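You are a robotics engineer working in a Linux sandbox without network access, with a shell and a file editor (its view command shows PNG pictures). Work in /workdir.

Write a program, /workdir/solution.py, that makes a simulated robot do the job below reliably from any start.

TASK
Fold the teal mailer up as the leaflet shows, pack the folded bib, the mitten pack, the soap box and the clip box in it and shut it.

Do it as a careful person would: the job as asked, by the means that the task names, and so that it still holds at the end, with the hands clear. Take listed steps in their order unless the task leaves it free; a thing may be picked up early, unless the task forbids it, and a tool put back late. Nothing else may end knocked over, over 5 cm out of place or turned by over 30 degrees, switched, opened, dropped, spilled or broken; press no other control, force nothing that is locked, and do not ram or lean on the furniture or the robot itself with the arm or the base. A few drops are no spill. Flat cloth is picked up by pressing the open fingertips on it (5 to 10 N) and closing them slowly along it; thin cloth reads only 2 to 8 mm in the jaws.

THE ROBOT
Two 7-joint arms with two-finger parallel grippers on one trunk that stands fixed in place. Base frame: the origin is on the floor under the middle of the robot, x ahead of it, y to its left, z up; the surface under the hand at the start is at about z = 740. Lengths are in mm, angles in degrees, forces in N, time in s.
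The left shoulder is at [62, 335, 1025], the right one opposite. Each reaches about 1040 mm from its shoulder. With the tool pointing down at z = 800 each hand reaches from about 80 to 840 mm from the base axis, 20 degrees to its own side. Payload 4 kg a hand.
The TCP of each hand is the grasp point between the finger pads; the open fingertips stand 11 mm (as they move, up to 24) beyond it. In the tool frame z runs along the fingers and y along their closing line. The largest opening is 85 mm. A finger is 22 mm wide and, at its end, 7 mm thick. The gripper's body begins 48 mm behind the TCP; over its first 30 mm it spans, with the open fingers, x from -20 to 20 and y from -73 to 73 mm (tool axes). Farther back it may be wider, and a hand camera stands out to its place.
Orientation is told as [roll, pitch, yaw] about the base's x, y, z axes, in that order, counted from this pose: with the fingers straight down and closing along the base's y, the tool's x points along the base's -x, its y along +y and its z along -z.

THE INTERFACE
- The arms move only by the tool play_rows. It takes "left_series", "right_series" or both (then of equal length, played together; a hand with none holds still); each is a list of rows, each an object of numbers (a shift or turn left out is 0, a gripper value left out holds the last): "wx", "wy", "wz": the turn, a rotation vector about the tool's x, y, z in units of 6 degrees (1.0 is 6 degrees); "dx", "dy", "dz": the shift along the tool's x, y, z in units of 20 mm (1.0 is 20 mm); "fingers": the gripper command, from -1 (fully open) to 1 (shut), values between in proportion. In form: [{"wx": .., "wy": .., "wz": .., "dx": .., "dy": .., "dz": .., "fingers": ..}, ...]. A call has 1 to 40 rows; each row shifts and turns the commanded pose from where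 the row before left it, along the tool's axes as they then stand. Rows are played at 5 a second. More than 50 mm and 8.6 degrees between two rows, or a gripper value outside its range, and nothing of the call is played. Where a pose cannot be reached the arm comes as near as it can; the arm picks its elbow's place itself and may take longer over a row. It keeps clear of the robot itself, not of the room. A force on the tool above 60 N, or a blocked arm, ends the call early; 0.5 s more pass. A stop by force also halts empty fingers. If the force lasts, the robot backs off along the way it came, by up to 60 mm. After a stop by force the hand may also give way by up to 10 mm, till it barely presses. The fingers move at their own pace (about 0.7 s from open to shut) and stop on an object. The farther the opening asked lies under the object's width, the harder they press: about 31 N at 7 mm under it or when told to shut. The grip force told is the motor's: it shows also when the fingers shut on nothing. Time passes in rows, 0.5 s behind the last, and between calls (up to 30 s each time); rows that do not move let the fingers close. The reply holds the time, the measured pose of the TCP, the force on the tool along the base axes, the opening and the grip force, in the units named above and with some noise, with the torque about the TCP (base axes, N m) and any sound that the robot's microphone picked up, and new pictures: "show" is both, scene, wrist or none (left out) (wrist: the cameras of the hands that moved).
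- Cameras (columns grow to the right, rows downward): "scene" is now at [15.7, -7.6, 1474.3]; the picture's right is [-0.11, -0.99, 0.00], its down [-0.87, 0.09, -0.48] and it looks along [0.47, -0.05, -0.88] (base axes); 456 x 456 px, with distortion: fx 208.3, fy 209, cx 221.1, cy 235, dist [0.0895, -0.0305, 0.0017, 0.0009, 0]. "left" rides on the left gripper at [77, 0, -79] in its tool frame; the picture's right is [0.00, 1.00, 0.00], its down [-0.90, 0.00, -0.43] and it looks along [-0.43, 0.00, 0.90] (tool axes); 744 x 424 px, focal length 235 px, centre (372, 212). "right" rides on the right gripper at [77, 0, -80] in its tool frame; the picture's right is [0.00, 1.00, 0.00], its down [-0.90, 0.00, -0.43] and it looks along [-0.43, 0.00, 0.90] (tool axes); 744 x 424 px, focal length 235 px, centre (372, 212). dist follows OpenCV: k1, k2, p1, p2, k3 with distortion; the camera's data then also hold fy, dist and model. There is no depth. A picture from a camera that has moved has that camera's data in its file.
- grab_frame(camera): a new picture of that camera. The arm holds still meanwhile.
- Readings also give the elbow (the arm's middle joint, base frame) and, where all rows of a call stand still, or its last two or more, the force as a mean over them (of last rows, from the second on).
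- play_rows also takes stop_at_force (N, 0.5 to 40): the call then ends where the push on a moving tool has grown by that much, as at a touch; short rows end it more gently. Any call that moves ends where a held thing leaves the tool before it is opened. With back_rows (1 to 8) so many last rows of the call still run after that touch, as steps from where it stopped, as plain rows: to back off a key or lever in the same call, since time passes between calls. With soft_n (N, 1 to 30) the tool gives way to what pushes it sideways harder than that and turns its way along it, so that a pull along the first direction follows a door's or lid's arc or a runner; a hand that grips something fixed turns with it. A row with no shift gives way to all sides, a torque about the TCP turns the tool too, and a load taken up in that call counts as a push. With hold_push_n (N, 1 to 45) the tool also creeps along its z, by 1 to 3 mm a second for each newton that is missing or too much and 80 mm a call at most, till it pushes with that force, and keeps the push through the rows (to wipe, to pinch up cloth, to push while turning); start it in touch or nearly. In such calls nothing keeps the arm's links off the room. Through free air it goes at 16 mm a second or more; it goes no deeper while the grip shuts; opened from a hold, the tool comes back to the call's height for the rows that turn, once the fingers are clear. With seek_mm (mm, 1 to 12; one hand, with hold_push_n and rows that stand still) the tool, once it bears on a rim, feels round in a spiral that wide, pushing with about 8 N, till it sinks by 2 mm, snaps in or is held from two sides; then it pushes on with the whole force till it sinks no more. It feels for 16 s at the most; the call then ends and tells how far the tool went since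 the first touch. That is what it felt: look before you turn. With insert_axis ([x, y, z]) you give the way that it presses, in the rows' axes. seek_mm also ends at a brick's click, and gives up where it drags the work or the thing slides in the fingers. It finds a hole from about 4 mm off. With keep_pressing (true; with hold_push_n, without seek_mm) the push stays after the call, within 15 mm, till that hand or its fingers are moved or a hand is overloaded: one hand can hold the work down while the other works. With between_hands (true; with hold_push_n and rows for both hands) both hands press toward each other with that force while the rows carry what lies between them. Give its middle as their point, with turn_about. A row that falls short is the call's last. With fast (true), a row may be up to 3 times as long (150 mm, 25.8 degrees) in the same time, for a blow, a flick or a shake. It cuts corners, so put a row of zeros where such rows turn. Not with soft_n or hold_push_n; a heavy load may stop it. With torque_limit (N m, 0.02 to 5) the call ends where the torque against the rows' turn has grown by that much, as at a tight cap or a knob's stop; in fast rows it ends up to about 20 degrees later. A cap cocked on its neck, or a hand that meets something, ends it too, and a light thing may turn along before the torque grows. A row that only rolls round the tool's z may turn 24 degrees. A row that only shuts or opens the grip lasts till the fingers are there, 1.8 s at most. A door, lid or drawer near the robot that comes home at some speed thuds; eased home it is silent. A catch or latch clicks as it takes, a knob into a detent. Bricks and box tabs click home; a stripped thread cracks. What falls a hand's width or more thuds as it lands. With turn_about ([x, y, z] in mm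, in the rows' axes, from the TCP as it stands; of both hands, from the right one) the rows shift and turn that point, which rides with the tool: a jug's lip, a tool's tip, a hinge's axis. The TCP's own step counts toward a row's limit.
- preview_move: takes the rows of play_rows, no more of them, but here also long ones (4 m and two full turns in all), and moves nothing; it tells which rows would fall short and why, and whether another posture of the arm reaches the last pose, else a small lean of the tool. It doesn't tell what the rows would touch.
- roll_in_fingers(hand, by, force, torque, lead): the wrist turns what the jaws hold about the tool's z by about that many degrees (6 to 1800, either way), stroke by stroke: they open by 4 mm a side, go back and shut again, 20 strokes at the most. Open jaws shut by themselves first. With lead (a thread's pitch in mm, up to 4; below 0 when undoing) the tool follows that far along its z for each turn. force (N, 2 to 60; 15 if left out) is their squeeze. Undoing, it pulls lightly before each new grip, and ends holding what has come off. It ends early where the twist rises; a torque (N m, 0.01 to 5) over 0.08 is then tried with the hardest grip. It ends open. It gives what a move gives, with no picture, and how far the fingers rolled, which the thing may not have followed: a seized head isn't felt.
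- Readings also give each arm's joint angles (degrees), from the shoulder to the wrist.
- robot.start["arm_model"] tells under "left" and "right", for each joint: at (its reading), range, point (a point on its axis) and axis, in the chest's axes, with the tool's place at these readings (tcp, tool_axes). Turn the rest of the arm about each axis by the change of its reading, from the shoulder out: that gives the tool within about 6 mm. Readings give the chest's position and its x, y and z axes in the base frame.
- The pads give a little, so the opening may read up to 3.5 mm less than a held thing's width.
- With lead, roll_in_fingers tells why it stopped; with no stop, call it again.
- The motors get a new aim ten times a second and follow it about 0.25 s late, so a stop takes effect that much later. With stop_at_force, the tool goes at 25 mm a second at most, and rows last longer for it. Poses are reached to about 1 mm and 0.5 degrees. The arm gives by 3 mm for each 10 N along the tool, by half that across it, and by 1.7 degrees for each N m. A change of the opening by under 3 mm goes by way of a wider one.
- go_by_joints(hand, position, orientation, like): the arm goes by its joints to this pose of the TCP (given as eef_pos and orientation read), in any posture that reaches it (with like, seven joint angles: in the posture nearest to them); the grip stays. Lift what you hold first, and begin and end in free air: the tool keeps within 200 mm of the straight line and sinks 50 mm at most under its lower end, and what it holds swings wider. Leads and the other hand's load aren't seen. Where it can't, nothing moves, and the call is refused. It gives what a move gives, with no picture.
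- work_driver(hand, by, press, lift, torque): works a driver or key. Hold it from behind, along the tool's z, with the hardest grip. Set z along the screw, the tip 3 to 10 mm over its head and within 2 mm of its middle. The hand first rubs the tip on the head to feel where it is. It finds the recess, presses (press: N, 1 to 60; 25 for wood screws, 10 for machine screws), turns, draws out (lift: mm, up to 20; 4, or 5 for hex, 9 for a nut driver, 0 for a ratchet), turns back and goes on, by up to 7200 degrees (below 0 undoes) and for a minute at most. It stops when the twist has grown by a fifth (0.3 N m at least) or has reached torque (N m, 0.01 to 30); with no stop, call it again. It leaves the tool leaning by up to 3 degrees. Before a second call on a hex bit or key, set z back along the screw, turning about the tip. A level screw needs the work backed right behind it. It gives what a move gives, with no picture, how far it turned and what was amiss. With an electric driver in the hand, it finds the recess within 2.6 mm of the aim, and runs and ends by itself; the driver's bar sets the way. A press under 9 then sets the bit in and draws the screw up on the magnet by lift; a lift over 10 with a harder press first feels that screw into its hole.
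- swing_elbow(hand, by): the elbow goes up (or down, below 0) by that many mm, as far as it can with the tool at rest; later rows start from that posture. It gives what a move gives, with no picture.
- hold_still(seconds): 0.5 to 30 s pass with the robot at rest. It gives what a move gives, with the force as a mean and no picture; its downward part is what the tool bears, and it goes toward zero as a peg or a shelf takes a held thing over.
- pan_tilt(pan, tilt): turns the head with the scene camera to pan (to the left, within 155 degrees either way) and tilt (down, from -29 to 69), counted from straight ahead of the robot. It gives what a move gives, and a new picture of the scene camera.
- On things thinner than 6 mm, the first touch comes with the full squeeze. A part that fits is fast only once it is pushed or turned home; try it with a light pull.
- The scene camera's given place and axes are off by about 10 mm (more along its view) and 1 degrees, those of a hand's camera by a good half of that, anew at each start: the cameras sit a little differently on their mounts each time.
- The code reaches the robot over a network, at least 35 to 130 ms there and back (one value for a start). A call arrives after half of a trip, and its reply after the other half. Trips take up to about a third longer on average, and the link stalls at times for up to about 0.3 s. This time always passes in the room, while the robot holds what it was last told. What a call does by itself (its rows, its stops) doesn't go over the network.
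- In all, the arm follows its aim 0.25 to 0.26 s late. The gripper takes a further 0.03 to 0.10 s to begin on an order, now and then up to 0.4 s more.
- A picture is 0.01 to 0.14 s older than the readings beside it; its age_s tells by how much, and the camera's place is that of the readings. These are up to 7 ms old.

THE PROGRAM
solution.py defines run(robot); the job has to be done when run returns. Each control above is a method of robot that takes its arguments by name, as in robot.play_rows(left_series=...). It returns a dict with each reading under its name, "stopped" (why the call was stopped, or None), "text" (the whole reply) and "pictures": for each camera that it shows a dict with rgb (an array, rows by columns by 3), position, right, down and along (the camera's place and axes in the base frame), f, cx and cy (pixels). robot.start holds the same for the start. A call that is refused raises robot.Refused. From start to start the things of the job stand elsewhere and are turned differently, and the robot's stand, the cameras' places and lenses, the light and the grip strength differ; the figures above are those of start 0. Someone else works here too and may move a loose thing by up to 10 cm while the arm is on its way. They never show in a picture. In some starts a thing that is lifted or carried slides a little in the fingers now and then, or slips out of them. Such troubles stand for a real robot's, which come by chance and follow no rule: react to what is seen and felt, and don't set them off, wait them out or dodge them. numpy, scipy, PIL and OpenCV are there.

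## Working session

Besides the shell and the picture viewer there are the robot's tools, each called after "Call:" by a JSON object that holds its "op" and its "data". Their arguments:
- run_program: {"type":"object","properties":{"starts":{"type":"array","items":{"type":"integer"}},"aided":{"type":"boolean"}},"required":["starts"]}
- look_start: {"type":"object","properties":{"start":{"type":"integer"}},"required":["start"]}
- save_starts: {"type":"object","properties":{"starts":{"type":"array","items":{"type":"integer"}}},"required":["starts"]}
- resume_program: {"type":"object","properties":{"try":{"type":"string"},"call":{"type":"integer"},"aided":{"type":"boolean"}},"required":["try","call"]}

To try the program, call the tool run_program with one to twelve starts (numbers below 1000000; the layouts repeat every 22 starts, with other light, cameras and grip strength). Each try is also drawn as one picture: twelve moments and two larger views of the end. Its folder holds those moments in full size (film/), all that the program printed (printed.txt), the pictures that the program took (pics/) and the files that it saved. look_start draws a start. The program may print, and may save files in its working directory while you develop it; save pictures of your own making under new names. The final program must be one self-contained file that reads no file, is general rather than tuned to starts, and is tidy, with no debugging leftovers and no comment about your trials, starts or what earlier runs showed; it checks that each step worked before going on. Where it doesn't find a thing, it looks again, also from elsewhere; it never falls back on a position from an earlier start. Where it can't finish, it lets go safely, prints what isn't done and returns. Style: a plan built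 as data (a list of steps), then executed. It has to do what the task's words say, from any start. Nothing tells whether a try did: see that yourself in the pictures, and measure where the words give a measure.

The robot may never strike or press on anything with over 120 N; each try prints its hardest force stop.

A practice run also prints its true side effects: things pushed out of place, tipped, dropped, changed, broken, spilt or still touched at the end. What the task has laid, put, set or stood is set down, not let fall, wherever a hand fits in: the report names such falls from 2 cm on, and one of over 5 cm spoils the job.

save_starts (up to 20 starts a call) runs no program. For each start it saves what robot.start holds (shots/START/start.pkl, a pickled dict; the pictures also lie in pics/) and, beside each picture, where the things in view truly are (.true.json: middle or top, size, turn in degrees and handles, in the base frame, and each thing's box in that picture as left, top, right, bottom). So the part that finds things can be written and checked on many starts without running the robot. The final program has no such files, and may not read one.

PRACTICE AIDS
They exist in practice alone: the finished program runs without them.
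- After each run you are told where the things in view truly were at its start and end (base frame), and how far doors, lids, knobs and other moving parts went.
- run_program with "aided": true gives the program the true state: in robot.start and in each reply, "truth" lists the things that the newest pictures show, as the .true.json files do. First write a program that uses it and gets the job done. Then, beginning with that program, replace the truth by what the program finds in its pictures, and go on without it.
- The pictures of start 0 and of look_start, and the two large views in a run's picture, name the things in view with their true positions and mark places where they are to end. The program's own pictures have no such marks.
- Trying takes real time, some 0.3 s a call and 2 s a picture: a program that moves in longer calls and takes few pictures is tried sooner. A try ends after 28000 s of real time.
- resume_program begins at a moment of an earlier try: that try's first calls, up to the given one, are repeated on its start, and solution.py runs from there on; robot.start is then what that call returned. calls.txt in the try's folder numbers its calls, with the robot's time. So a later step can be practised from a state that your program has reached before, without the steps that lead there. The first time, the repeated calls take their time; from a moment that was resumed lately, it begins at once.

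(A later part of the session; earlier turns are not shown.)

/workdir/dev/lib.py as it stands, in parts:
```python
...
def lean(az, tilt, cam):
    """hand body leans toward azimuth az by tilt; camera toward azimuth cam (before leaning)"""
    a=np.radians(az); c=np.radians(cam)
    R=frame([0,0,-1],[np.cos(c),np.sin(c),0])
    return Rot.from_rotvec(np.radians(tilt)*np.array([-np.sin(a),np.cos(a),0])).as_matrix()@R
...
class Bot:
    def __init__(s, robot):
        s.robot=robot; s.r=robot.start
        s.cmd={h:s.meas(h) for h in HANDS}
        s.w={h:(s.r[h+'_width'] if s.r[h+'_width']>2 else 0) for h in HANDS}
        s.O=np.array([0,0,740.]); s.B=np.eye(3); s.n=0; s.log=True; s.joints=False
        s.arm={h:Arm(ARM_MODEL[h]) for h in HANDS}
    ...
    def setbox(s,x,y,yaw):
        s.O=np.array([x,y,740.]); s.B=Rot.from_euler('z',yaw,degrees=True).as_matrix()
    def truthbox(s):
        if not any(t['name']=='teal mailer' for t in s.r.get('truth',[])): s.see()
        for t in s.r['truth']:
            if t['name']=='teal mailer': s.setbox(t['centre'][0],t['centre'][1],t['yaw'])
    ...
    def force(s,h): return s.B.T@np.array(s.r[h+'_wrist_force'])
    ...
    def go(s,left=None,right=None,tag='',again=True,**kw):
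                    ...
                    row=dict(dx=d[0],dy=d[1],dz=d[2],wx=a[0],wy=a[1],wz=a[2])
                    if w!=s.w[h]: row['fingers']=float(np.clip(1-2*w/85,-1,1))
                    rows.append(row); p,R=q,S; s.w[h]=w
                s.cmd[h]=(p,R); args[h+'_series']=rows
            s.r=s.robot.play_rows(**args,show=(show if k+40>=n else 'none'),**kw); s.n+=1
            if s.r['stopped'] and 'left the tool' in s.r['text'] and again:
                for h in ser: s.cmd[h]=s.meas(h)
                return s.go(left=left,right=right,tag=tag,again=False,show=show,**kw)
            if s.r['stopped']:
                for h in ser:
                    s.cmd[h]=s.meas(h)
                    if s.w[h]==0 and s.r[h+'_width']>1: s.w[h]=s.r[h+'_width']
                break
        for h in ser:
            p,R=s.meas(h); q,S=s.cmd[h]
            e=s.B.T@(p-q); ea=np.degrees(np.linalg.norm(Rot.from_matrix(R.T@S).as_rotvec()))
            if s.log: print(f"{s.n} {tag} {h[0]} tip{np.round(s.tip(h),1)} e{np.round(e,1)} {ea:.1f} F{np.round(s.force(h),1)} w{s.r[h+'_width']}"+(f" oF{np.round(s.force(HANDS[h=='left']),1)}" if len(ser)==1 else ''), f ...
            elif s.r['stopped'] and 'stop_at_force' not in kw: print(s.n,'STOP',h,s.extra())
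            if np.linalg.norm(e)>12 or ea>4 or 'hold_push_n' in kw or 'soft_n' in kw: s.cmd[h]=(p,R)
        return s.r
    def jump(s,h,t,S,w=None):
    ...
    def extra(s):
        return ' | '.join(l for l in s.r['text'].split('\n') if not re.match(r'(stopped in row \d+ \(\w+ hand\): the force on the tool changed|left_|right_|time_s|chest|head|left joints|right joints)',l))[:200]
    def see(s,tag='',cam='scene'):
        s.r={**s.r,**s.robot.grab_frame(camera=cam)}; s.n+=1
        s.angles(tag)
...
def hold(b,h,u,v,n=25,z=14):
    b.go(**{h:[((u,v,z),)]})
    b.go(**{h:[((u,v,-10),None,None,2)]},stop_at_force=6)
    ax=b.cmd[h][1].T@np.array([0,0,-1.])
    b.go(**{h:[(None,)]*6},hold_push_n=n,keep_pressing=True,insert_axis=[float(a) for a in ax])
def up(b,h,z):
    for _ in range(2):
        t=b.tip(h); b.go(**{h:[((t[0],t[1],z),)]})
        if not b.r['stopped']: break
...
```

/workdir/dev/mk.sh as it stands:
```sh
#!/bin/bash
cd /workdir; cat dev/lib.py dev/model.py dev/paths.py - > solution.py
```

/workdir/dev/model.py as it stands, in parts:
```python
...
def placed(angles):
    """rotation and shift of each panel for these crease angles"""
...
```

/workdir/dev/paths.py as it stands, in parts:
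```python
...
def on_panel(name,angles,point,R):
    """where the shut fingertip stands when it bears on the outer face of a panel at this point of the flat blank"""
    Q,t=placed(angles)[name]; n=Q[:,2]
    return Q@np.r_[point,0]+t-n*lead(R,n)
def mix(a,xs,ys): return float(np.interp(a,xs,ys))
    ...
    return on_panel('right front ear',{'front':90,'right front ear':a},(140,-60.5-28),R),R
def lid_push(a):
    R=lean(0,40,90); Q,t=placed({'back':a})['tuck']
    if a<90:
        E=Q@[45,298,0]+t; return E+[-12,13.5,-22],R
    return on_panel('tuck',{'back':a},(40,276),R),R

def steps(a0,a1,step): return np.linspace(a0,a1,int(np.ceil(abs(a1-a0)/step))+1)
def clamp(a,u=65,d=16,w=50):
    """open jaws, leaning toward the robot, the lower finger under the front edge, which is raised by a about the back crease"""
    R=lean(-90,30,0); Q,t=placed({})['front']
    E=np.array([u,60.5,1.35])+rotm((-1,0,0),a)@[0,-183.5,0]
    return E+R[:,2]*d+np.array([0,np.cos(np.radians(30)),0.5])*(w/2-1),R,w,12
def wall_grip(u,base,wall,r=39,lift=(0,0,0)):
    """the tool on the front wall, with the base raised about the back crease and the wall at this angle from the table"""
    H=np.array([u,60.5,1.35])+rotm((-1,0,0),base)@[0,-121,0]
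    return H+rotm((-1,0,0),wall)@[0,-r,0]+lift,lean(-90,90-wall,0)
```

```bash
cd /workdir; head -34 runs/024_start20/printed.txt | cut -c1-210; sed -n 1,30p runs/024_start20/calls.txt | tr '\n' ';'
```

```text
    6  562,-1,741 y-88 t0 
    8  516,-2,741 y-88 t0 
    12 dragged 509,-1,741 y-88 t0 
    17 pinned 510,-1,742 y-88 t0 
19 jump right [  65.4 -109.5   59.3] [ 34.  35. -28. 131.  94.  39. 129.] 0.0 [ 34.  35. -28. 131.  94.  39. 129.] 
20  r tip[ 64.8 -94.3  -0.6] e[-0.2 -0.1 -0.1] 0.1 F[-0.3 -0.4 -1.2] w50.1 oF[-1.3 -3.9 14.8]  
21  r tip[ 64.6  -7.7 156.3] e[-0.4  0.3  1.2] 0.1 F[-1.  -2.2  0. ] w50.1 oF[-2.2 -2.7 14.5]  
    22 ramped 538,-1,792 y-88 t56 BW=56 FW=5
23  r tip[ 64.  -20.3 141.7] e[-1.  -0.7  1.9] 0.2 F[ 0.2 -4.2  1.8] w2.9 oF[-1.8 -2.1 15. ]  
    24 grip 541,-1,794 y-88 t59 BW=59 FW=2
25  r tip[ 64.3   3.8 153.1] e[ -0.8 -71.7  -9.6] 22.6 F[ 1.3 -3.   3. ] w2.9 oF[-1.2 -1.8 15.3]  right hand out of reach, approached as far as the arm can: row 3 (row 3: joint 7 at its end (1 is at the shoulde
    26 up 550,-1,798 y-88 t69 BW=68 FW=1
27  r tip[ 64.6   5.2 153.7] e[-0.5 26.3 31.1] 20.1 F[-0.8 -3.3  4.7] w2.9 oF[-1.7 -1.9 15. ]  right hand out of reach, approached as far as the arm can: row 1 (row 1: joint 7 at its end (1 is at the shoulder);
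    28 half 550,-1,798 y-88 t69 BW=69 FW=1
29  l tip[-49.5 104.7 109.3] e[  0.5  -0.7 -10.8] 0.2 F[-0.2  0.1  0.2] w85.1 oF[-0.1 -0.4  0.7]  
30  l tip[-250.5   59.9  189.2] e[ -0.6  -0.1 -10.9] 0.3 F[ 0.   1.2 -0.7] w85.1 oF[ 0.7 -0.6  0.8]  
31  r tip[ 65.2   5.4 150.4] e[  0.1  57.5 108.7] 20.1 F[-0.3 -1.   0. ] w2.9 oF[-0.  -0.1  0.2]  right hand out of reach, approached as far as the arm can: row 1 (row 1: joint 7 at its end (1 is at the shoulde
    32 down 559,-2,799 y-88 t62 FW=8
33  r tip[ 66.8 -34.7  83.1] e[ 1.7 -4.5 48.6] 33.3 F[0.2 0.9 2.2] w3.3 oF[ 0.5 -0.2  0.2]  right hand out of reach, approached as far as the arm can: row 4 (row 4: joint 7 at its end (1 is at the shoulder); sh
    34 over 540,-4,762 y-89 t20 BW=28 FW=61
35  r tip[ 67.4 -35.   82.3] e[ 2.3 52.  49.2] 20.4 F[-0.3  0.3  2.5] w3.3 oF[ 0.8 -0.2 -0.1]  right hand out of reach, approached as far as the arm can: row 1 (row 1: joint 7 at its end (1 is at the shoulder);
    36 back 540,-5,762 y-89 t19 BW=28 FW=62
37 jump left [-202.8   -0.3   60. ] [   0.   40.  -24.  101.   23.   43. -128.] 0.0 [   2.   40.  -22.  101.   21.   43. -126.] 
38  l tip[-203.8    2.    15.5] e[-0.8  1.9  1. ] 0.4 F[-1.6  0.5  4.2] w86.2 oF[-0.7  0.1 -0.8]  
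39  l tip[-203.3    6.1   12. ] e[0. 0. 0.] 0.0 F[-0.6  0.4  4.9] w86.2 oF[0.9 0.1 0.6]  
40  l tip[-203.3    7.6    7.1] e[-0.1  1.4 -4.6] 0.5 F[-1.2  0.6  9.7] w85.4 oF[-1.9  0.2 -2.5]  
41  r tip[ 67.7 -35.5  81. ] e[ 0.2 -0.4 -1.4] 0.5 F[-0.  -0.1 -0.4] w40.2 oF[-0.5 -3.3 13.6]  
    42 free 578,-2,742 y-77 t0 FW=36 RIW=2 ROW=5 RT=3
43  r tip[  65.5 -112.1   97. ] e[ 0.4 -0.  -1.5] 0.5 F[ 0.8 -0.   0. ] w40.2 oF[-1.8 -3.4 12.9]  
45 jump right [200.3 200.1 230.3] [-16.  61. -35.  36. -10.  87.  -1.] 0.0 [-15.  61. -34.  35. -11.  88.  -0.] 
    46  578,-2,742 y-77 t0 BW=25 FW=36 RIW=2
47  r tip[149.7 156.2 219.9] e[ 116.4 -116.2  105.5] 11.1 F[-0.6  0.2 -0.2] w0.0 oF[-0.2 -1.1 12.8]  right hand out of reach, approached as far as the arm can: row 4 (row 4: joint 4 at its end (1 is at the shou
    48 behind 578,-2,742 y-77 t0 BW=25 FW=36
49  r tip[147.2 157.9 217.3] e[106.8  81.9   0.5] 11.1 F[0.4 0.2 0.6] w0.0 oF[-0.8 -0.7 12.7]  right hand out of reach, approached as far as the arm can: row 1 (row 1: joint 4 at its end (1 is at the shoulder);
1 0.8 s play_rows;2 11.7 s go_by_joints;3 12.7 s play_rows;4 15.2 s play_rows;5 17.0 s play_rows;6 17.0 s grab_frame;7 20.4 s play_rows;8 20.5 s grab_frame;9 21.5 s play_rows;10 22.5 s play_rows;11 23.3 s play_rows;12 23.4 s grab_frame;13 24.6 s play_rows;14 25.4 s play_rows;15 27.5 s play_rows;16 29.3 s play_rows;17 29.4 s grab_frame;18 30.4 s play_rows;19 34.6 s go_by_joints;20 36.0 s play_rows;21 42.9 s play_rows;22 42.9 s grab_frame;23 44.9 s play_rows;24 45.0 s grab_frame;25 47.1 s play_rows;26 47.1 s grab_frame;27 48.2 s play_rows;28 48.2 s grab_frame;29 49.7 s play_rows;30 52.0 s play_rows;
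```

```bash
cd /workdir; python3 - <<'EOF'
s=open('dev/lib.py').read()
s=s.replace("if np.linalg.norm(e)>12 or ea>4","if np.linalg.norm(e)>2+np.linalg.norm(s.force(h))/1.2 or ea>4")
s=s.replace("""            if s.r['stopped']:
                for h in ser:""","""            if 'out of reach' in s.r['text'] and s.strict: raise RuntimeError(s.extra())
            if s.r['stopped']:
                for h in ser:""").replace("s.n=0; s.log=True;","s.n=0; s.strict=True; s.log=True;")
open('dev/lib.py','w').write(s)
s=open('dev/paths.py').read()
s=s.replace("R=lean(-90,30,0); Q,t=placed({})['front']","R=lean(-90,30,180)").replace("def clamp(a,u=65","def clamp(a,u=80").replace("def wall_grip(u,base,wall,r=39,lift=(0,0,0)):","def wall_grip(u,base,wall,r=39,lift=(0,0,0),cam=180):").replace("lean(-90,90-wall,0)","lean(-90,90-wall,cam)")
open('dev/paths.py','w').write(s)
EOF
dev/mk.sh <<'EOF'
def run(robot):
    b=Bot(robot); b.truthbox(); b.log=False
    b.go(left=[((-95,102,40),)]); hold(b,'left',-95,102,16); b.see('pinned'); b.truthbox()
    b.log=True; b.joints=True
    b.jump('right',clamp(0)[0]+[0,-15,60],clamp(0)[1],50)
    b.go(right=[(clamp(0)[0]+[0,-8,0],),clamp(0)])
    b.go(right=[clamp(a) for a in steps(0,58,4)]); b.see('ramped')
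    b.go(right=[clamp(59,d=22,w=25),(*wall_grip(80,60,60),4),(None,None,0),(None,),(None,)],show='wrist'); b.see('grip')
    b.go(right=[wall_grip(80,a,a) for a in steps(60,92,6)]); b.see('up')
    b.go(right=[wall_grip(80,a,90) for a in steps(90,42,6)]); b.see('half')
    up(b,'left',120); b.go(left=[((-250,60,200),)])
    b.go(right=[wall_grip(80,a,90) for a in steps(42,0,6)]); b.see('down')
    b.go(right=[wall_grip(80,0,a) for a in steps(90,115,6)]); b.see('over')
    b.go(right=[wall_grip(80,0,a) for a in steps(115,62,6)]); b.see('back')
    b.log=False
    b.jump('left',(-203,0,60),lean(0,0,180),85); hold(b,'left',-203,0,12)
    b.go(right=[(None,None,40),(None,)]); b.see('free')
    b.go(right=[(wall_grip(80,0,62,r=110)[0],)])
    b.jump('right',(200,200,230),lid_push(40)[1],0)
    b.see(); b.truthbox(); b.log=True
    b.go(right=[(lid_push(35)[0]+[0,0,90],),lid_push(35)]); b.see('behind')
    a0=35
    for a in (90,145):
        b.go(right=[lid_push(x) for x in steps(a0,a,5)]); b.see(f'lid {a}'); a0=a
    b.go(right=[lid_push(x) for x in steps(a0,62,5)]); b.see('free')
    b.go(right=[(lid_push(62)[0]+[150,0,60],)],show='wrist')
EOF
```

```text
(no output)
```

Call:
{"op": "resume_program", "data": {"try": "024_start20", "call": 11, "aided": true}}

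```text
start 20: the program crashed; ended at 90 s after 36 calls; force stops 0; side effects: gift mailer left inner is still touched; picture: runs/025_start20/film.png
truly, at the start (base frame, mm): teal mailer middle [562.0, -1.0, 741.0], turned -89.0 degrees; folded bib middle [711.0, 230.0, 748.0], turned -142.0 degrees; teal mailer inside top [566.0, -1.0, 743.0], turned -89.0 degrees; mitten pack middle [543.0, 352.0, 748.0], turned -77.0 degrees; soap box middle [512.0, -411.0, 749.0], turned 149.0 degrees; clip box middle [699.0, -221.0, 748.0], turned 49.0 degrees; teal mailer right inner wall middle [567.0, -205.0, 741.0], turned to 0.0 degrees (shut 90.0, open 0.0); teal mailer right wall top middle [566.0, -171.0, 741.0], turned to 0.0 degrees (shut 90.0, open 0.0); teal mailer right front ear middle [474.0, -130.0, 741.0], turned to -0.0 degrees (shut 90.0, open 0.0); teal mailer right outer wall middle [565.0, -136.0, 741.0], turned to -0.0 degrees (shut 90.0, open 0.0); teal mailer left front ear middle [468.0, 124.0, 741.0], turned to -0.0 degrees (shut 90.0, open 0.0); teal mailer left wall top middle [557.0, 169.0, 741.0], turned to 0.0 degrees (shut 90.0, open 0.0); teal mailer left outer wall middle [558.0, 134.0, 741.0], turned to -0.0 degrees (shut 90.0, open 0.0); teal mailer left inner wall middle [556.0, 203.0, 741.0], turned to 0.0 degrees (shut 90.0, open 0.0); teal mailer right back ear middle [656.0, -125.0, 741.0], turned to 0.0 degrees (shut 90.0, open 0.0); teal mailer front wall middle [470.0, -3.0, 741.0], turned to 0.0 degrees (shut 90.0, open 0.0)
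truly, at the end (base frame, mm): teal mailer middle [513.0, -3.0, 742.0], turned -90.0 degrees; folded bib middle [711.0, 230.0, 748.0], turned -142.0 degrees; teal mailer inside top [517.0, -3.0, 743.0], turned -90.0 degrees; mitten pack middle [543.0, 352.0, 748.0], turned -77.0 degrees; soap box middle [512.0, -411.0, 749.0], turned 149.0 degrees; clip box middle [699.0, -221.0, 748.0], turned 49.0 degrees; teal mailer left inner wall middle [511.0, 201.0, 741.0], turned to 0.1 degrees (shut 90.0, open 0.0); teal mailer left wall top middle [511.0, 167.0, 741.0], turned to -0.1 degrees (shut 90.0, open 0.0); teal mailer left outer wall middle [512.0, 132.0, 741.0], turned to -0.0 degrees (shut 90.0, open 0.0); teal mailer left front ear middle [435.0, 124.0, 767.0], turned to 0.0 degrees (shut 90.0, open 0.0); teal mailer left back ear middle [598.0, 125.0, 757.0], turned to -0.2 degrees (shut 90.0, open 0.0); teal mailer tuck flap middle [750.0, -1.0, 852.0], turned to -0.0 degrees (shut 90.0, open 0.0); teal mailer right lid wing middle [678.0, -117.0, 807.0], turned to 0.4 degrees (shut 90.0, open 0.0); teal mailer left lid wing middle [677.0, 114.0, 807.0], turned to 0.1 degrees (shut 90.0, open 0.0); teal mailer lid middle [677.0, -1.0, 806.0], turned to -0.2 degrees (shut 90.0, open 0.0); teal mailer front wall middle [436.0, -3.0, 768.0], turned to 57.5 degrees (shut 90.0, open 0.0)
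truly, parts that move: teal mailer right inner wall turns from 90 (shut) to 0 (open) degrees: 0 at the start, 0 to 0 on the way, -0 at the end; teal mailer right wall top turns from 90 (shut) to 0 (open) degrees: 0 at the start, 0 to 0 on the way, -0 at the end; teal mailer right front ear turns from 90 (shut) to 0 (open) degrees: -0 at the start, -0 to -0 on the way, 0 at the end; teal mailer right outer wall turns from 90 (shut) to 0 (open) degrees: -0 at the start, -0 to 0.8 on the way, 0.3 at the end; teal mailer left front ear turns from 90 (shut) to 0 (open) degrees: -0 at the start, -0 to -0 on the way, 0 at the end; teal mailer left wall top turns from 90 (shut) to 0 (open) degrees: 0 at the start, -0.1 to 0 on the way, -0.1 at the end; teal mailer left outer wall turns from 90 (shut) to 0 (open) degrees: -0 at the start, -0 to 0.3 on the way, -0 at the end; teal mailer left inner wall turns from 90 (shut) to 0 (open) degrees: 0 at the start, 0 to 0.1 on the way, 0.1 at the end
39. -44. 132.  96.  50. -52.] 0.0 [ 22.  39. -44. 132.  96.  50. -51.] 
8  r tip[ 80.2 -94.3  -1.2] e[ 0.3 -0.1 -0.7] 0.3 F[ 0.6 -0.7  0.1] w50.2 oF[-1.5 -3.7 15.8] j[ 24  50 -39 132 110  53 -63] 
9  r tip[ 80.7  -8.5 155.7] e[ 0.7 -0.6  0.6] 0.4 F[-0.  -1.4 -0.6] w50.2 oF[-0.5 -2.7 15.1] j[  8  30 -47 114  72  45 -10] 
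    10 ramped 538,-1,792 y-88 t56 BW=55 FW=5
11  r tip[ 80.7 -20.9 140.7] e[ 0.7 -1.4  0.9] 0.4 F[ 0.5 -2.7  0.7] w3.1 oF[-1.  -2.7 14.1] j[  9  31 -46 117  74  44 -14] 
    12 grip 540,-1,793 y-88 t58 BW=58 FW=2
13  r tip[ 80.7  60.7 163.6] e[ 0.6 -5.   2.4] 1.5 F[ 1.2 -8.5  3.6] w3.5 oF[ 2.6  4.9 14.4] j[  1  55 -60  64  44  85  40] 
    14 up 570,-2,802 y-87 t84 BW=84 FW=11
15  r tip[ 80.9 -29.4 121.6] e[ 0.9 -0.3  0.5] 0.8 F[ 2.8 -0.4  1.5] w3.5 oF[-0.6 -0.7 16.5] j[ -3  48 -60  91  45  68  24] 
    16 half 527,-2,781 y-88 t40 BW=40 FW=48 ROW=1
17  l tip[-94.6 104.8 108.4] e[  0.    0.3 -11.5] 0.2 F[-0.1  0.9 -0.5] w85.1 oF[-0.1  0.2  2. ] j[  5  55 -40  65  34  71 -45] 
18  l tip[-250.3   58.2  199.9] e[-0.3 -1.8 -0. ] 0.1 F[ 0.4 -0.8  1. ] w85.1 oF[-1.6 -1.   1.7] j[-16  39 -46  80  28  72 -32] 
19  r tip[ 80.  -59.6  42.9] e[0.1 0.6 2.6] 0.8 F[0.  0.5 5.7] w3.0 oF[-0.1 -1.  -0.1] j[  0  52 -54 101  51  55  15] 
    20 down 513,-3,741 y-89 t0 BW=33 FW=88 ROW=1
21  r tip[ 80.7 -43.7  39.3] e[0.7 0.4 2.8] 0.1 F[1.5 1.8 6.7] w2.8 oF[-0.7  0.3  0.6] j[  1  69 -57  69  36  85  38] 
    22 over 510,-3,741 y-89 t0 BW=33 FW=114
23  r tip[ 79.8 -78.6  37.8] e[-0.2 -0.   2. ] 0.7 F[ 0.2 -1.2  5.5] w2.8 oF[-0.  -0.5  0.8] j[ 23  40 -36 129  98  43 -49] 
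    24 back 513,-3,741 y-89 t0 BW=32 FW=61
    31 free 513,-3,742 y-90 t0 FW=58
    35  513,-3,742 y-90 t0 BW=32 FW=58
Traceback (most recent call last):
  File "solution.py", line 264, in run
    b.go(right=[(lid_push(35)[0]+[0,0,90],),lid_push(35)]); b.see('behind')
    ~~~~^^^^^^^^^^^^^^^^^^^^^^^^^^^^^^^^^^^^^^^^^^^^^^^^^^
  File "solution.py", line 113, in go
    if 'out of reach' in s.r['text'] and s.strict: raise RuntimeError(s.extra())
                                                   ^^^^^^^^^^^^^^^^^^^^^^^^^^^^^
RuntimeError: right hand out of reach, approached as far as the arm can: row 6 (row 6: joint 4 at its end (1 is at the shoulder); short by 31.0 mm and 0.0 degrees)
```

```bash
cd /workdir; sed -n 20,26p runs/025_start20/calls.txt | tr '\n' ';'
dev/mk.sh <<'EOF'
def run(robot):
    b=Bot(robot); b.setbox(510,-1,-88); b.w['right']=0; b.log=False
    up(b,'left',120); b.go(left=[((-330,60,250),)]); b.see('released')
    b.log=True
    b.go(right=[wall_grip(80,a,a,lift=(0,-(a-60)*1.0,0)) for a in steps(60,110,6)]); b.see('up')
    b.go(right=[wall_grip(80,a,90,lift=(0,-50*a/110,0)) for a in steps(110,48,6)]); b.see('half')
    b.go(right=[wall_grip(80,a,90,lift=(0,-50*a/110,1)) for a in steps(48,0,6)]); b.see('down')
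    b.go(right=[wall_grip(80,0,a,r=40) for a in steps(90,115,6)]); b.see('over')
    b.go(right=[wall_grip(80,0,a,r=40) for a in steps(115,62,6)]); b.see('back')
    b.log=False
    b.jump('left',(-203,0,60),lean(0,0,180),85); hold(b,'left',-203,0,12)
    b.go(right=[(None,None,40),(None,)]); b.see('free')
    b.go(right=[(wall_grip(80,0,62,r=110)[0],)])
    b.jump('right',(200,200,230),lid_push(40)[1],0)
    b.see(); b.truthbox(); b.log=True; b.strict=False
    b.go(right=[(lid_push(42)[0]+[120,0,20],),lid_push(42)]); b.see('behind')
    a0=42
    for a in (90,145):
        b.go(right=[lid_push(x) for x in steps(a0,a,5)]); b.see(f'lid {a}'); a0=a
    b.go(right=[lid_push(x) for x in steps(a0,62,5)]); b.see('free')
    b.go(right=[(lid_push(62)[0]+[150,0,60],)],show='wrist')
EOF
```

```text
20 49.9 s play_rows;21 49.9 s grab_frame;22 52.0 s play_rows;23 52.1 s grab_frame;24 54.1 s play_rows;25 54.2 s grab_frame;26 56.6 s play_rows;
```

Call:
{"op": "resume_program", "data": {"try": "025_start20", "call": 22, "aided": true}}

```text
start 20: the program ran to its end; ended at 110 s after 33 calls; force stops 0; side effects: gift mailer left inner is still touched; picture: runs/026_start20/film.png
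truly, at the start (base frame, mm): teal mailer middle [562.0, -1.0, 741.0], turned -89.0 degrees; folded bib middle [711.0, 230.0, 748.0], turned -142.0 degrees; teal mailer inside top [566.0, -1.0, 743.0], turned -89.0 degrees; mitten pack middle [543.0, 352.0, 748.0], turned -77.0 degrees; soap box middle [512.0, -411.0, 749.0], turned 149.0 degrees; clip box middle [699.0, -221.0, 748.0], turned 49.0 degrees; teal mailer right inner wall middle [567.0, -205.0, 741.0], turned to 0.0 degrees (shut 90.0, open 0.0); teal mailer right wall top middle [566.0, -171.0, 741.0], turned to 0.0 degrees (shut 90.0, open 0.0); teal mailer right front ear middle [474.0, -130.0, 741.0], turned to -0.0 degrees (shut 90.0, open 0.0); teal mailer right outer wall middle [565.0, -136.0, 741.0], turned to -0.0 degrees (shut 90.0, open 0.0); teal mailer left front ear middle [468.0, 124.0, 741.0], turned to -0.0 degrees (shut 90.0, open 0.0); teal mailer left wall top middle [557.0, 169.0, 741.0], turned to 0.0 degrees (shut 90.0, open 0.0); teal mailer left outer wall middle [558.0, 134.0, 741.0], turned to -0.0 degrees (shut 90.0, open 0.0); teal mailer left inner wall middle [556.0, 203.0, 741.0], turned to 0.0 degrees (shut 90.0, open 0.0); teal mailer right back ear middle [656.0, -125.0, 741.0], turned to 0.0 degrees (shut 90.0, open 0.0); teal mailer front wall middle [470.0, -3.0, 741.0], turned to 0.0 degrees (shut 90.0, open 0.0)
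truly, at the end (base frame, mm): teal mailer middle [511.0, -4.0, 742.0], turned -88.0 degrees; folded bib middle [711.0, 230.0, 748.0], turned -142.0 degrees; teal mailer inside top [515.0, -4.0, 743.0], turned -88.0 degrees; mitten pack middle [543.0, 352.0, 748.0], turned -77.0 degrees; soap box middle [512.0, -411.0, 749.0], turned 149.0 degrees; clip box middle [699.0, -221.0, 748.0], turned 49.0 degrees; teal mailer left inner wall middle [505.0, 200.0, 741.0], turned to 0.3 degrees (shut 90.0, open 0.0); teal mailer left wall top middle [506.0, 166.0, 741.0], turned to -0.2 degrees (shut 90.0, open 0.0); teal mailer left outer wall middle [507.0, 131.0, 741.0], turned to -0.0 degrees (shut 90.0, open 0.0); teal mailer left front ear middle [428.0, 121.0, 765.0], turned to 0.0 degrees (shut 90.0, open 0.0); teal mailer left back ear middle [594.0, 126.0, 755.0], turned to 0.0 degrees (shut 90.0, open 0.0); teal mailer left lid wing middle [677.0, 117.0, 798.0], turned to 0.1 degrees (shut 90.0, open 0.0); teal mailer front wall middle [431.0, -6.0, 766.0], turned to 52.6 degrees (shut 90.0, open 0.0); teal mailer back wall middle [600.0, -1.0, 756.0], turned to 27.3 degrees (shut 90.0, open 0.0); teal mailer right lid wing middle [684.0, -114.0, 798.0], turned to 0.3 degrees (shut 90.0, open 0.0); teal mailer tuck flap middle [757.0, 4.0, 837.0], turned to 1.2 degrees (shut 90.0, open 0.0)
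truly, parts that move: teal mailer right inner wall turns from 90 (shut) to 0 (open) degrees: 0 at the start, 0 to 0 on the way, -0 at the end; teal mailer right wall top turns from 90 (shut) to 0 (open) degrees: 0 at the start, 0 to 0 on the way, -0 at the end; teal mailer right front ear turns from 90 (shut) to 0 (open) degrees: -0 at the start, -0 to -0 on the way, 0 at the end; teal mailer right outer wall turns from 90 (shut) to 0 (open) degrees: -0 at the start, -0 to 0.2 on the way, 0.1 at the end; teal mailer left front ear turns from 90 (shut) to 0 (open) degrees: -0 at the start, -0 to -0 on the way, 0 at the end; teal mailer left wall top turns from 90 (shut) to 0 (open) degrees: 0 at the start, -0.2 to 0.2 on the way, -0.2 at the end; teal mailer left outer wall turns from 90 (shut) to 0 (open) degrees: -0 at the start, -0 to 0.2 on the way, -0 at the end; teal mailer left inner wall turns from 90 (shut) to 0 (open) degrees: 0 at the start, 0 to 0.4 on the way, 0.3 at the end
    3 released 552,-1,800 y-89 t52 BW=46 FW=4
4  r tip[ 80.6  65.1 156.3] e[ 0.7 -0.3  4.8] 0.6 F[ 1.7 -1.   7.3] w4.9 oF[-0.6  0.9 -0.4]  
    5 up 586,0,799 y-88 t71 BW=71 FW=33
6  r tip[ 79.5 -42.  131.1] e[-0.5  0.1  1.1] 0.4 F[-1.6 -1.   2.6] w6.9 oF[ 0.2 -0.3 -0.5]  
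    7 half 516,-2,788 y-88 t50 BW=50 FW=30
8  r tip[ 80.9 -59.1  41. ] e[ 0.8  1.2 -0.1] 0.4 F[ 0.7 -0.6  1.5] w7.1 oF[0.  0.2 0.2]  
    9 down 521,-3,743 y-88 t2 BW=28 FW=77
10  r tip[ 79.5 -42.9  38.3] e[-0.5  0.8  0.9] 0.2 F[-0.6  1.   3.4] w6.7 oF[ 0.   0.3 -0.5]  
    11 over 520,-2,741 y-88 t0 BW=28 FW=105
12  r tip[ 80.2 -78.5  37.2] e[0.2 0.6 0.5] 0.5 F[0.1 0.4 0.3] w2.7 oF[ 0.1 -0.  -0.3]  
    13 back 511,-4,743 y-88 t1 BW=27 FW=60
    20 free 511,-4,741 y-88 t0 FW=53
    24  511,-4,742 y-88 t0 BW=27 FW=53 TF=1
25  r tip[ 31.9 252.2 137.3] e[-1.   0.8 -0. ] 0.3 F[-0.6 -0.4 -1. ] w0.0 oF[-2.2 -3.1 13.1]  
    26 behind 511,-4,742 y-88 t0 BW=27 TF=1
27  r tip[ 38.4  72.8 218.3] e[-1.5 -0.1  1.4] 0.4 F[-0.2  0.2 -0.3] w0.0 oF[-1.4 -2.6 12.6]  
    28 lid 90 511,-4,742 y-88 t0 BW=27 FW=53
29  r tip[  38.3 -109.4  135.7] e[-1.6  0.1  1.4] 0.4 F[-1.5 -0.8 -0.2] w0.0 oF[-1.3 -3.1 13.6]  
    30 lid 145 511,-4,742 y-88 t0 FW=53
31  r tip[ 31.4 186.7 188.2] e[-1.5  0.1 -0.3] 0.4 F[-0.3 -0.5  0.3] w0.0 oF[-1.  -2.3 11.8]  
    32 free 511,-4,742 y-88 t0 BW=27 TF=1
33  r tip[181.8 187.3 249. ] e[-1.1  0.6  0.5] 0.4 F[-0.4  0.1 -0.5] w0.0 oF[-1.2 -2.9 12.2]
```

```bash
cd /workdir
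dev/mk.sh <<'EOF'
def run(robot):
    b=Bot(robot); b.truthbox(); b.log=False
    b.jump('left',(-110,163,60),lean(0,0,180),85); hold(b,'left',-110,163,18); b.see('pinned'); b.truthbox()
    b.jump('right',clamp(0)[0]+[0,-15,60],clamp(0)[1],50)
    b.go(right=[(clamp(0)[0]+[0,-8,0],),clamp(0)])
    b.go(right=[clamp(a) for a in steps(0,58,4)]); b.see('ramped')
    b.log=True
    b.go(right=[clamp(59,d=22,w=25),(*wall_grip(80,60,60),4),(None,None,0),(None,),(None,)]); b.see('grip')
    b.go(right=[wall_grip(80,a,min(a,98),r=40) for a in steps(60,98,6)]); b.see('up')
    b.go(right=[wall_grip(80,a,a,r=40) for a in steps(98,106,6)]); b.see('up')
    b.go(right=[wall_grip(80,a,max(a,90),r=40) for a in steps(106,52,6)]); b.see('half')
    b.log=False
    up(b,'left',120); b.go(left=[((-300,60,200),)]); b.log=True
    b.go(right=[wall_grip(80,a,90,r=40) for a in steps(52,0,6)]); b.see('down')
    b.go(right=[wall_grip(80,0,a,r=40) for a in steps(90,115,6)]); b.see('over')
    b.log=False
    b.go(right=[wall_grip(80,0,a,r=40) for a in steps(115,62,6)]); b.see('back')
    b.jump('left',(-203,0,60),lean(0,0,180),85); hold(b,'left',-203,0,12)
    b.go(right=[(None,None,40),(None,)]); b.see('free')
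    b.go(right=[(wall_grip(80,0,62,r=110)[0],)])
    b.jump('right',(200,200,230),lid_push(40)[1],0)
    b.see(); b.truthbox(); b.log=True; b.strict=False
    b.go(right=[(lid_push(40)[0]+[120,0,20],),lid_push(40)]); b.see('behind')
    a0=40
    for a in (90,145):
        b.go(right=[lid_push(x) for x in steps(a0,a,5)]); b.see(f'lid {a}'); a0=a
    b.go(right=[lid_push(x) for x in steps(a0,62,5)]); b.see('free')
    b.go(right=[(lid_push(62)[0]+[150,0,60],)],show='wrist')
EOF
```

```text
(no output)
```

Call:
{"op": "resume_program", "data": {"try": "024_start20", "call": 11, "aided": true}}

```text
start 20: the program ran to its end; ended at 106 s after 47 calls; force stops 0; side effects: gift mailer left inner is still touched; picture: runs/027_start20/film.png
truly, at the start (base frame, mm): teal mailer middle [562.0, -1.0, 741.0], turned -89.0 degrees; folded bib middle [711.0, 230.0, 748.0], turned -142.0 degrees; teal mailer inside top [566.0, -1.0, 743.0], turned -89.0 degrees; mitten pack middle [543.0, 352.0, 748.0], turned -77.0 degrees; soap box middle [512.0, -411.0, 749.0], turned 149.0 degrees; clip box middle [699.0, -221.0, 748.0], turned 49.0 degrees; teal mailer right inner wall middle [567.0, -205.0, 741.0], turned to 0.0 degrees (shut 90.0, open 0.0); teal mailer right wall top middle [566.0, -171.0, 741.0], turned to 0.0 degrees (shut 90.0, open 0.0); teal mailer right front ear middle [474.0, -130.0, 741.0], turned to -0.0 degrees (shut 90.0, open 0.0); teal mailer right outer wall middle [565.0, -136.0, 741.0], turned to -0.0 degrees (shut 90.0, open 0.0); teal mailer left front ear middle [468.0, 124.0, 741.0], turned to -0.0 degrees (shut 90.0, open 0.0); teal mailer left wall top middle [557.0, 169.0, 741.0], turned to 0.0 degrees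 (shut 90.0, open 0.0); teal mailer left outer wall middle [558.0, 134.0, 741.0], turned to -0.0 degrees (shut 90.0, open 0.0); teal mailer left inner wall middle [556.0, 203.0, 741.0], turned to 0.0 degrees (shut 90.0, open 0.0); teal mailer right back ear middle [656.0, -125.0, 741.0], turned to 0.0 degrees (shut 90.0, open 0.0); teal mailer front wall middle [470.0, -3.0, 741.0], turned to 0.0 degrees (shut 90.0, open 0.0)
truly, at the end (base frame, mm): teal mailer middle [501.0, -2.0, 741.0], turned -89.0 degrees; folded bib middle [711.0, 230.0, 748.0], turned -142.0 degrees; teal mailer inside top [505.0, -2.0, 743.0], turned -89.0 degrees; mitten pack middle [543.0, 352.0, 748.0], turned -77.0 degrees; soap box middle [512.0, -411.0, 749.0], turned 149.0 degrees; clip box middle [699.0, -221.0, 748.0], turned 49.0 degrees; teal mailer left inner wall middle [498.0, 202.0, 741.0], turned to 0.3 degrees (shut 90.0, open 0.0); teal mailer left wall top middle [499.0, 167.0, 741.0], turned to -0.3 degrees (shut 90.0, open 0.0); teal mailer left outer wall middle [499.0, 133.0, 741.0], turned to -0.0 degrees (shut 90.0, open 0.0); teal mailer left back ear middle [575.0, 125.0, 768.0], turned to 0.2 degrees (shut 90.0, open 0.0); teal mailer left front ear middle [420.0, 124.0, 765.0], turned to 0.0 degrees (shut 90.0, open 0.0); teal mailer left lid wing middle [608.0, 114.0, 853.0], turned to 0.3 degrees (shut 90.0, open 0.0); teal mailer right lid wing middle [611.0, -117.0, 853.0], turned to 0.2 degrees (shut 90.0, open 0.0); teal mailer back wall middle [577.0, -2.0, 769.0], turned to 59.3 degrees (shut 90.0, open 0.0); teal mailer tuck flap middle [633.0, -1.0, 936.0], turned to 1.2 degrees (shut 90.0, open 0.0); teal mailer front wall middle [421.0, -3.0, 766.0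], turned to 51.1 degrees (shut 90.0, open 0.0)
truly, parts that move: teal mailer right inner wall turns from 90 (shut) to 0 (open) degrees: 0 at the start, 0 to 0 on the way, 0 at the end; teal mailer right wall top turns from 90 (shut) to 0 (open) degrees: 0 at the start, 0 to 0.1 on the way, 0.1 at the end; teal mailer right front ear turns from 90 (shut) to 0 (open) degrees: -0 at the start, -0 to -0 on the way, 0 at the end; teal mailer right outer wall turns from 90 (shut) to 0 (open) degrees: -0 at the start, -0 to 0.1 on the way, 0 at the end; teal mailer left front ear turns from 90 (shut) to 0 (open) degrees: -0 at the start, -0 to -0 on the way, 0 at the end; teal mailer left wall top turns from 90 (shut) to 0 (open) degrees: 0 at the start, -0.3 to 4.8 on the way, -0.3 at the end; teal mailer left outer wall turns from 90 (shut) to 0 (open) degrees: -0 at the start, -9.7 to 0.7 on the way, -0 at the end; teal mailer left inner wall turns from 90 (shut) to 0 (open) degrees: 0 at the start, 0 to 7 on the way, 0.3 at the end
    6 pinned 510,-1,742 y-89 t0 
    11 ramped 542,-1,821 y-88 t47 BW=14 FW=4 LBE=-3 LLW=1 L=32
12  r tip[ 79.2 -18.1 140.2] e[-0.7  1.2  0.3] 1.0 F[-2.   2.3 -0.2] w3.2 oF[-2.   0.2 18.1]  
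    13 grip 541,0,821 y-88 t46 BW=13 FW=14 LBE=-2 LLW=2 L=33
14  r tip[ 80.4  82.4 163.9] e[ 0.4 -0.4  3.2] 0.7 F[ 2.  -1.5  3.4] w3.2 oF[-3.1  0.2 18.6]  
    15 up 584,0,828 y-88 t95 BW=72 FW=3 LBE=-2 L=24
16  r tip[ 80.5 105.3 156.9] e[0.6 0.5 0.9] 0.5 F[ 0.9 -1.2  2.3] w3.2 oF[-1.8  0.5 18. ]  
    17 up 594,0,824 y-88 t105 BW=84 FW=1 LBE=-2 L=22
18  r tip[ 78.9 -11.3 136.1] e[-1.2  2.2 -0.5] 1.1 F[-3.8  5.6 -5.2] w3.1 oF[-1.5 -0.2 18.3]  
    19 half 536,0,812 y-89 t52 BW=32 FW=36 LBE=-2 LLW=1 L=20
23  r tip[ 78.6 -59.   43.3] e[-1.2  1.2  2. ] 0.9 F[0.4 0.1 2.5] w3.1 oF[-0.1 -0.1  0.2]  
    24 down 510,2,755 y-89 t13 BW=33 FW=76
25  r tip[ 79. -43.  40.] e[-1.   0.5  2.6] 0.6 F[0.6 1.1 1.9] w3.1 oF[-0.9 -0.2  0.2]  
    26 over 519,1,754 y-89 t12 BW=33 FW=103
    28 back 499,-1,753 y-90 t11 BW=31 FW=50 LOW=1
    34 free 501,-3,742 y-89 t0 FW=53
    38  501,-2,742 y-89 t0 BW=30 FW=51
39  r tip[ 32.6 256.2 130.3] e[-0.6 -0.4 -0.5] 0.7 F[-1.   0.6  0.3] w0.0 oF[ 1.  -1.2 11.9]  
    40 behind 501,-2,742 y-89 t0 BW=30 L=12
41  r tip[ 41.1  72.5 216.6] e[ 1.  -0.3 -0.2] 0.4 F[0.  0.8 0.8] w0.0 oF[ 0.4 -1.5 11.7]  
    42 lid 90 501,-2,742 y-89 t0 BW=73 L=23 TF=1
43  r tip[  42.2 -109.9  133.7] e[ 2.1 -0.3 -0.5] 0.4 F[-0.4  0.9  0.5] w0.0 oF[ 0.5 -1.  11.6]  
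    44 lid 145 501,-2,742 y-89 t0 FW=51 L=26 TF=1
45  r tip[ 32.7 186.8 187.7] e[-0.4  0.3 -0.7] 0.5 F[ 0.1 -0.4  0.8] w0.0 oF[ 1.4 -1.1 11.1]  
    46 free 501,-2,741 y-89 t0 BW=59 L=15 TF=1
47  r tip[182.8 186.  248.8] e[-0.3 -0.6  0.4] 0.4 F[-0.2 -0.5 -0.5] w0.0 oF[ 0.9 -0.6 11.8]
```

```bash
cd /workdir
python3 - <<'EOF'
s=open('dev/paths.py').read()
i=s.index('def lid_push'); j=s.index('def steps')
s=s[:i]+'''def lid_push(a):
    R=lean(mix(a,[40,70],[-8,0]),45,90); Q,t=placed({'back':a})['tuck']
    if a<90:
        E=Q@[45,298,0]+t; return E+[-14,13.5,-24],R
    return on_panel('tuck',{'back':a},(35,mix(a,[110,130],[272,190])),R),R
'''+s[j:]
open('dev/paths.py','w').write(s)
EOF
dev/mk.sh <<'EOF'
def run(robot):
    b=Bot(robot); b.truthbox(); b.log=False
    b.jump('left',(-92,98,60),lean(90,15,90),85); hold(b,'left',-92,98,18); b.see('pinned'); b.truthbox()
    b.jump('right',clamp(0)[0]+[0,-15,60],clamp(0)[1],50)
    b.go(right=[(clamp(0)[0]+[0,-8,0],),clamp(0)])
    b.go(right=[clamp(a) for a in steps(0,58,4)]); b.see('ramped')
    b.log=True
    b.go(right=[clamp(59,d=22,w=25),(*wall_grip(80,60,60),4),(None,None,0),(None,),(None,)]); b.see('grip')
    b.go(right=[wall_grip(80,a,a,r=40) for a in steps(60,100,6)]); b.see('up')
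    b.go(right=[wall_grip(80,a,max(a,90),r=40) for a in steps(100,46,6)]); b.see('half')
    b.log=False
    up(b,'left',120); b.go(left=[((-300,60,200),)]); b.log=True
    b.go(right=[wall_grip(80,a,90,r=40) for a in steps(46,0,6)]); b.see('down')
    b.go(right=[wall_grip(80,0,a,r=40) for a in steps(90,115,6)]); b.see('over')
    b.log=False
    b.go(right=[wall_grip(80,0,a,r=40) for a in steps(115,62,6)]); b.see('back')
    b.jump('left',(-203,0,60),lean(0,0,180),85); hold(b,'left',-203,0,12)
    b.go(right=[(None,None,40),(None,)]); b.see('free')
    b.go(right=[(wall_grip(80,0,62,r=110)[0],)])
    b.jump('right',(200,200,230),lid_push(40)[1],0)
    b.see(); b.truthbox(); b.log=True; b.strict=False
    b.go(right=[(lid_push(36)[0]+[120,0,20],),lid_push(36)]); b.see('behind')
    a0=36
    for a in (90,125,150):
        b.go(right=[lid_push(x) for x in steps(a0,a,4)]); b.see(f'lid {a}'); a0=a
    b.go(right=[lid_push(x) for x in steps(a0,62,4)]); b.see('free')
    b.go(right=[(lid_push(62)[0]+[150,0,60],)],show='wrist')
EOF
```

```text
(no output)
```

Call:
{"op": "resume_program", "data": {"try": "024_start20", "call": 11, "aided": true}}

```text
start 20: the program ran to its end; ended at 110 s after 46 calls; force stops 0; side effects: gift mailer left inner is still touched; picture: runs/028_start20/film.png
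truly, at the start (base frame, mm): teal mailer middle [562.0, -1.0, 741.0], turned -89.0 degrees; folded bib middle [711.0, 230.0, 748.0], turned -142.0 degrees; teal mailer inside top [566.0, -1.0, 743.0], turned -89.0 degrees; mitten pack middle [543.0, 352.0, 748.0], turned -77.0 degrees; soap box middle [512.0, -411.0, 749.0], turned 149.0 degrees; clip box middle [699.0, -221.0, 748.0], turned 49.0 degrees; teal mailer right inner wall middle [567.0, -205.0, 741.0], turned to 0.0 degrees (shut 90.0, open 0.0); teal mailer right wall top middle [566.0, -171.0, 741.0], turned to 0.0 degrees (shut 90.0, open 0.0); teal mailer right front ear middle [474.0, -130.0, 741.0], turned to -0.0 degrees (shut 90.0, open 0.0); teal mailer right outer wall middle [565.0, -136.0, 741.0], turned to -0.0 degrees (shut 90.0, open 0.0); teal mailer left front ear middle [468.0, 124.0, 741.0], turned to -0.0 degrees (shut 90.0, open 0.0); teal mailer left wall top middle [557.0, 169.0, 741.0], turned to 0.0 degrees (shut 90.0, open 0.0); teal mailer left outer wall middle [558.0, 134.0, 741.0], turned to -0.0 degrees (shut 90.0, open 0.0); teal mailer left inner wall middle [556.0, 203.0, 741.0], turned to 0.0 degrees (shut 90.0, open 0.0); teal mailer right back ear middle [656.0, -125.0, 741.0], turned to 0.0 degrees (shut 90.0, open 0.0); teal mailer front wall middle [470.0, -3.0, 741.0], turned to 0.0 degrees (shut 90.0, open 0.0)
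truly, at the end (base frame, mm): teal mailer middle [507.0, -2.0, 742.0], turned -89.0 degrees; folded bib middle [711.0, 230.0, 748.0], turned -142.0 degrees; teal mailer inside top [511.0, -2.0, 743.0], turned -89.0 degrees; mitten pack middle [543.0, 352.0, 748.0], turned -77.0 degrees; soap box middle [512.0, -411.0, 749.0], turned 149.0 degrees; clip box middle [699.0, -221.0, 748.0], turned 49.0 degrees; teal mailer left inner wall middle [504.0, 202.0, 741.0], turned to 0.3 degrees (shut 90.0, open 0.0); teal mailer left wall top middle [505.0, 167.0, 741.0], turned to -0.3 degrees (shut 90.0, open 0.0); teal mailer left outer wall middle [505.0, 133.0, 742.0], turned to -0.0 degrees (shut 90.0, open 0.0); teal mailer left back ear middle [577.0, 125.0, 770.0], turned to -1.1 degrees (shut 90.0, open 0.0); teal mailer left front ear middle [428.0, 123.0, 767.0], turned to 0.0 degrees (shut 90.0, open 0.0); teal mailer left lid wing middle [603.0, 114.0, 858.0], turned to 0.2 degrees (shut 90.0, open 0.0); teal mailer right lid wing middle [606.0, -116.0, 858.0], turned to 0.3 degrees (shut 90.0, open 0.0); teal mailer back wall middle [579.0, -1.0, 771.0], turned to 69.4 degrees (shut 90.0, open 0.0); teal mailer tuck flap middle [626.0, -1.0, 942.0], turned to 1.4 degrees (shut 90.0, open 0.0); teal mailer front wall middle [429.0, -3.0, 768.0], turned to 56.6 degrees (shut 90.0, open 0.0)
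truly, parts that move: teal mailer right inner wall turns from 90 (shut) to 0 (open) degrees: 0 at the start, 0 to 0 on the way, -0 at the end; teal mailer right wall top turns from 90 (shut) to 0 (open) degrees: 0 at the start, 0 to 0 on the way, -0 at the end; teal mailer right front ear turns from 90 (shut) to 0 (open) degrees: -0 at the start, -0 to -0 on the way, 0 at the end; teal mailer right outer wall turns from 90 (shut) to 0 (open) degrees: -0 at the start, -0 to 0.4 on the way, 0.2 at the end; teal mailer left front ear turns from 90 (shut) to 0 (open) degrees: -0 at the start, -0 to -0 on the way, 0 at the end; teal mailer left wall top turns from 90 (shut) to 0 (open) degrees: 0 at the start, -0.3 to 0.6 on the way, -0.3 at the end; teal mailer left outer wall turns from 90 (shut) to 0 (open) degrees: -0 at the start, -1.4 to 2.1 on the way, -0 at the end; teal mailer left inner wall turns from 90 (shut) to 0 (open) degrees: 0 at the start, 0 to 0.9 on the way, 0.3 at the end
    6 pinned 509,-1,742 y-89 t0 
    11 ramped 538,-2,798 y-88 t54 BW=47 FW=5 LBE=-1 L=7
12  r tip[ 81.  -19.9 139.8] e[ 1.1 -0.4  0. ] 0.6 F[-0.4 -2.  -0.8] w3.5 oF[ 0.6 -1.8 17.7]  
    13 grip 540,-2,797 y-88 t56 BW=52 FW=4 LBE=-1 L=5
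14  r tip[ 78.7  84.8 161.9] e[-1.4 -3.4  2.1] 0.8 F[-1.8 -5.5  2.5] w3.5 oF[ 0.3  0.1 17.7]  
    15 up 579,0,805 y-88 t96 BW=93 FW=5 LBE=-1 L=3
16  r tip[ 79.5 -20.6 128.6] e[-0.5  2.5  0.4] 1.2 F[-4.2  5.  -2.8] w3.6 oF[-0.1 -1.2 16.6]  
    17 half 531,-1,787 y-88 t47 BW=47 FW=40 L=1
20  r tip[ 80.5 -60.8  41.1] e[ 0.5 -0.4 -0.2] 0.3 F[ 0.8 -0.7  1.9] w2.8 oF[ 0.6  0.7 -0.2]  
    21 down 509,-3,743 y-89 t1 BW=37 FW=88
22  r tip[ 80.9 -44.   39. ] e[ 0.9 -0.5  1.5] 0.2 F[-0.3 -0.2  1.3] w2.8 oF[ 0.   0.4 -0.1]  
    23 over 510,-4,743 y-89 t1 BW=37 FW=113
    25 back 508,-3,743 y-89 t1 BW=36 FW=61
    31 free 508,-3,742 y-89 t0 FW=57
    35  508,-3,742 y-89 t0 BW=36 FW=57
36  r tip[ 35.1 270.7 119.2] e[4.  3.6 3.4] 0.5 F[6.  6.1 4. ] w0.1 oF[-0.7 -2.1 13.3]  
    37 behind 508,-2,745 y-89 t2 FW=57 LOW=2
38  r tip[ 33.5  72.2 213.3] e[-1.5 -0.8  0.4] 0.4 F[ 0.1 -0.3  0.5] w0.1 oF[-1.8 -2.3 12.2]  
    39 lid 90 508,-2,742 y-89 t0 BW=86 L=6 TF=2
40  r tip[ 33.1 -15.6 131.9] e[-1.9 -1.   0.1] 0.2 F[ 0.4  2.3 -0.7] w0.1 oF[-0.9 -2.6 12.2]  
    41 lid 125 508,-2,742 y-89 t0 BW=120 L=8 TF=1
42  r tip[ 33.5 -45.6  76.1] e[-1.4  0.4  0.3] 0.4 F[-0.6  2.3  1.8] w0.1 oF[-1.6 -1.5 11.2]  
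    43 lid 150 507,-2,742 y-89 t0 FW=57 LBE=-4 L=19 TF=1
44  r tip[ 29.  185.5 185.9] e[-2.  -1.1 -0.5] 0.2 F[-0.7 -0.2 -1. ] w0.1 oF[-1.5 -1.5 12.4]  
    45 free 507,-2,742 y-89 t0 BW=69 LBE=-1 L=6 TF=1
46  r tip[180.2 185.1 246.3] e[-0.8 -1.6 -0.1] 0.2 F[-0.2  0.5 -0.1] w0.1 oF[-0.9 -2.1 12. ]
```

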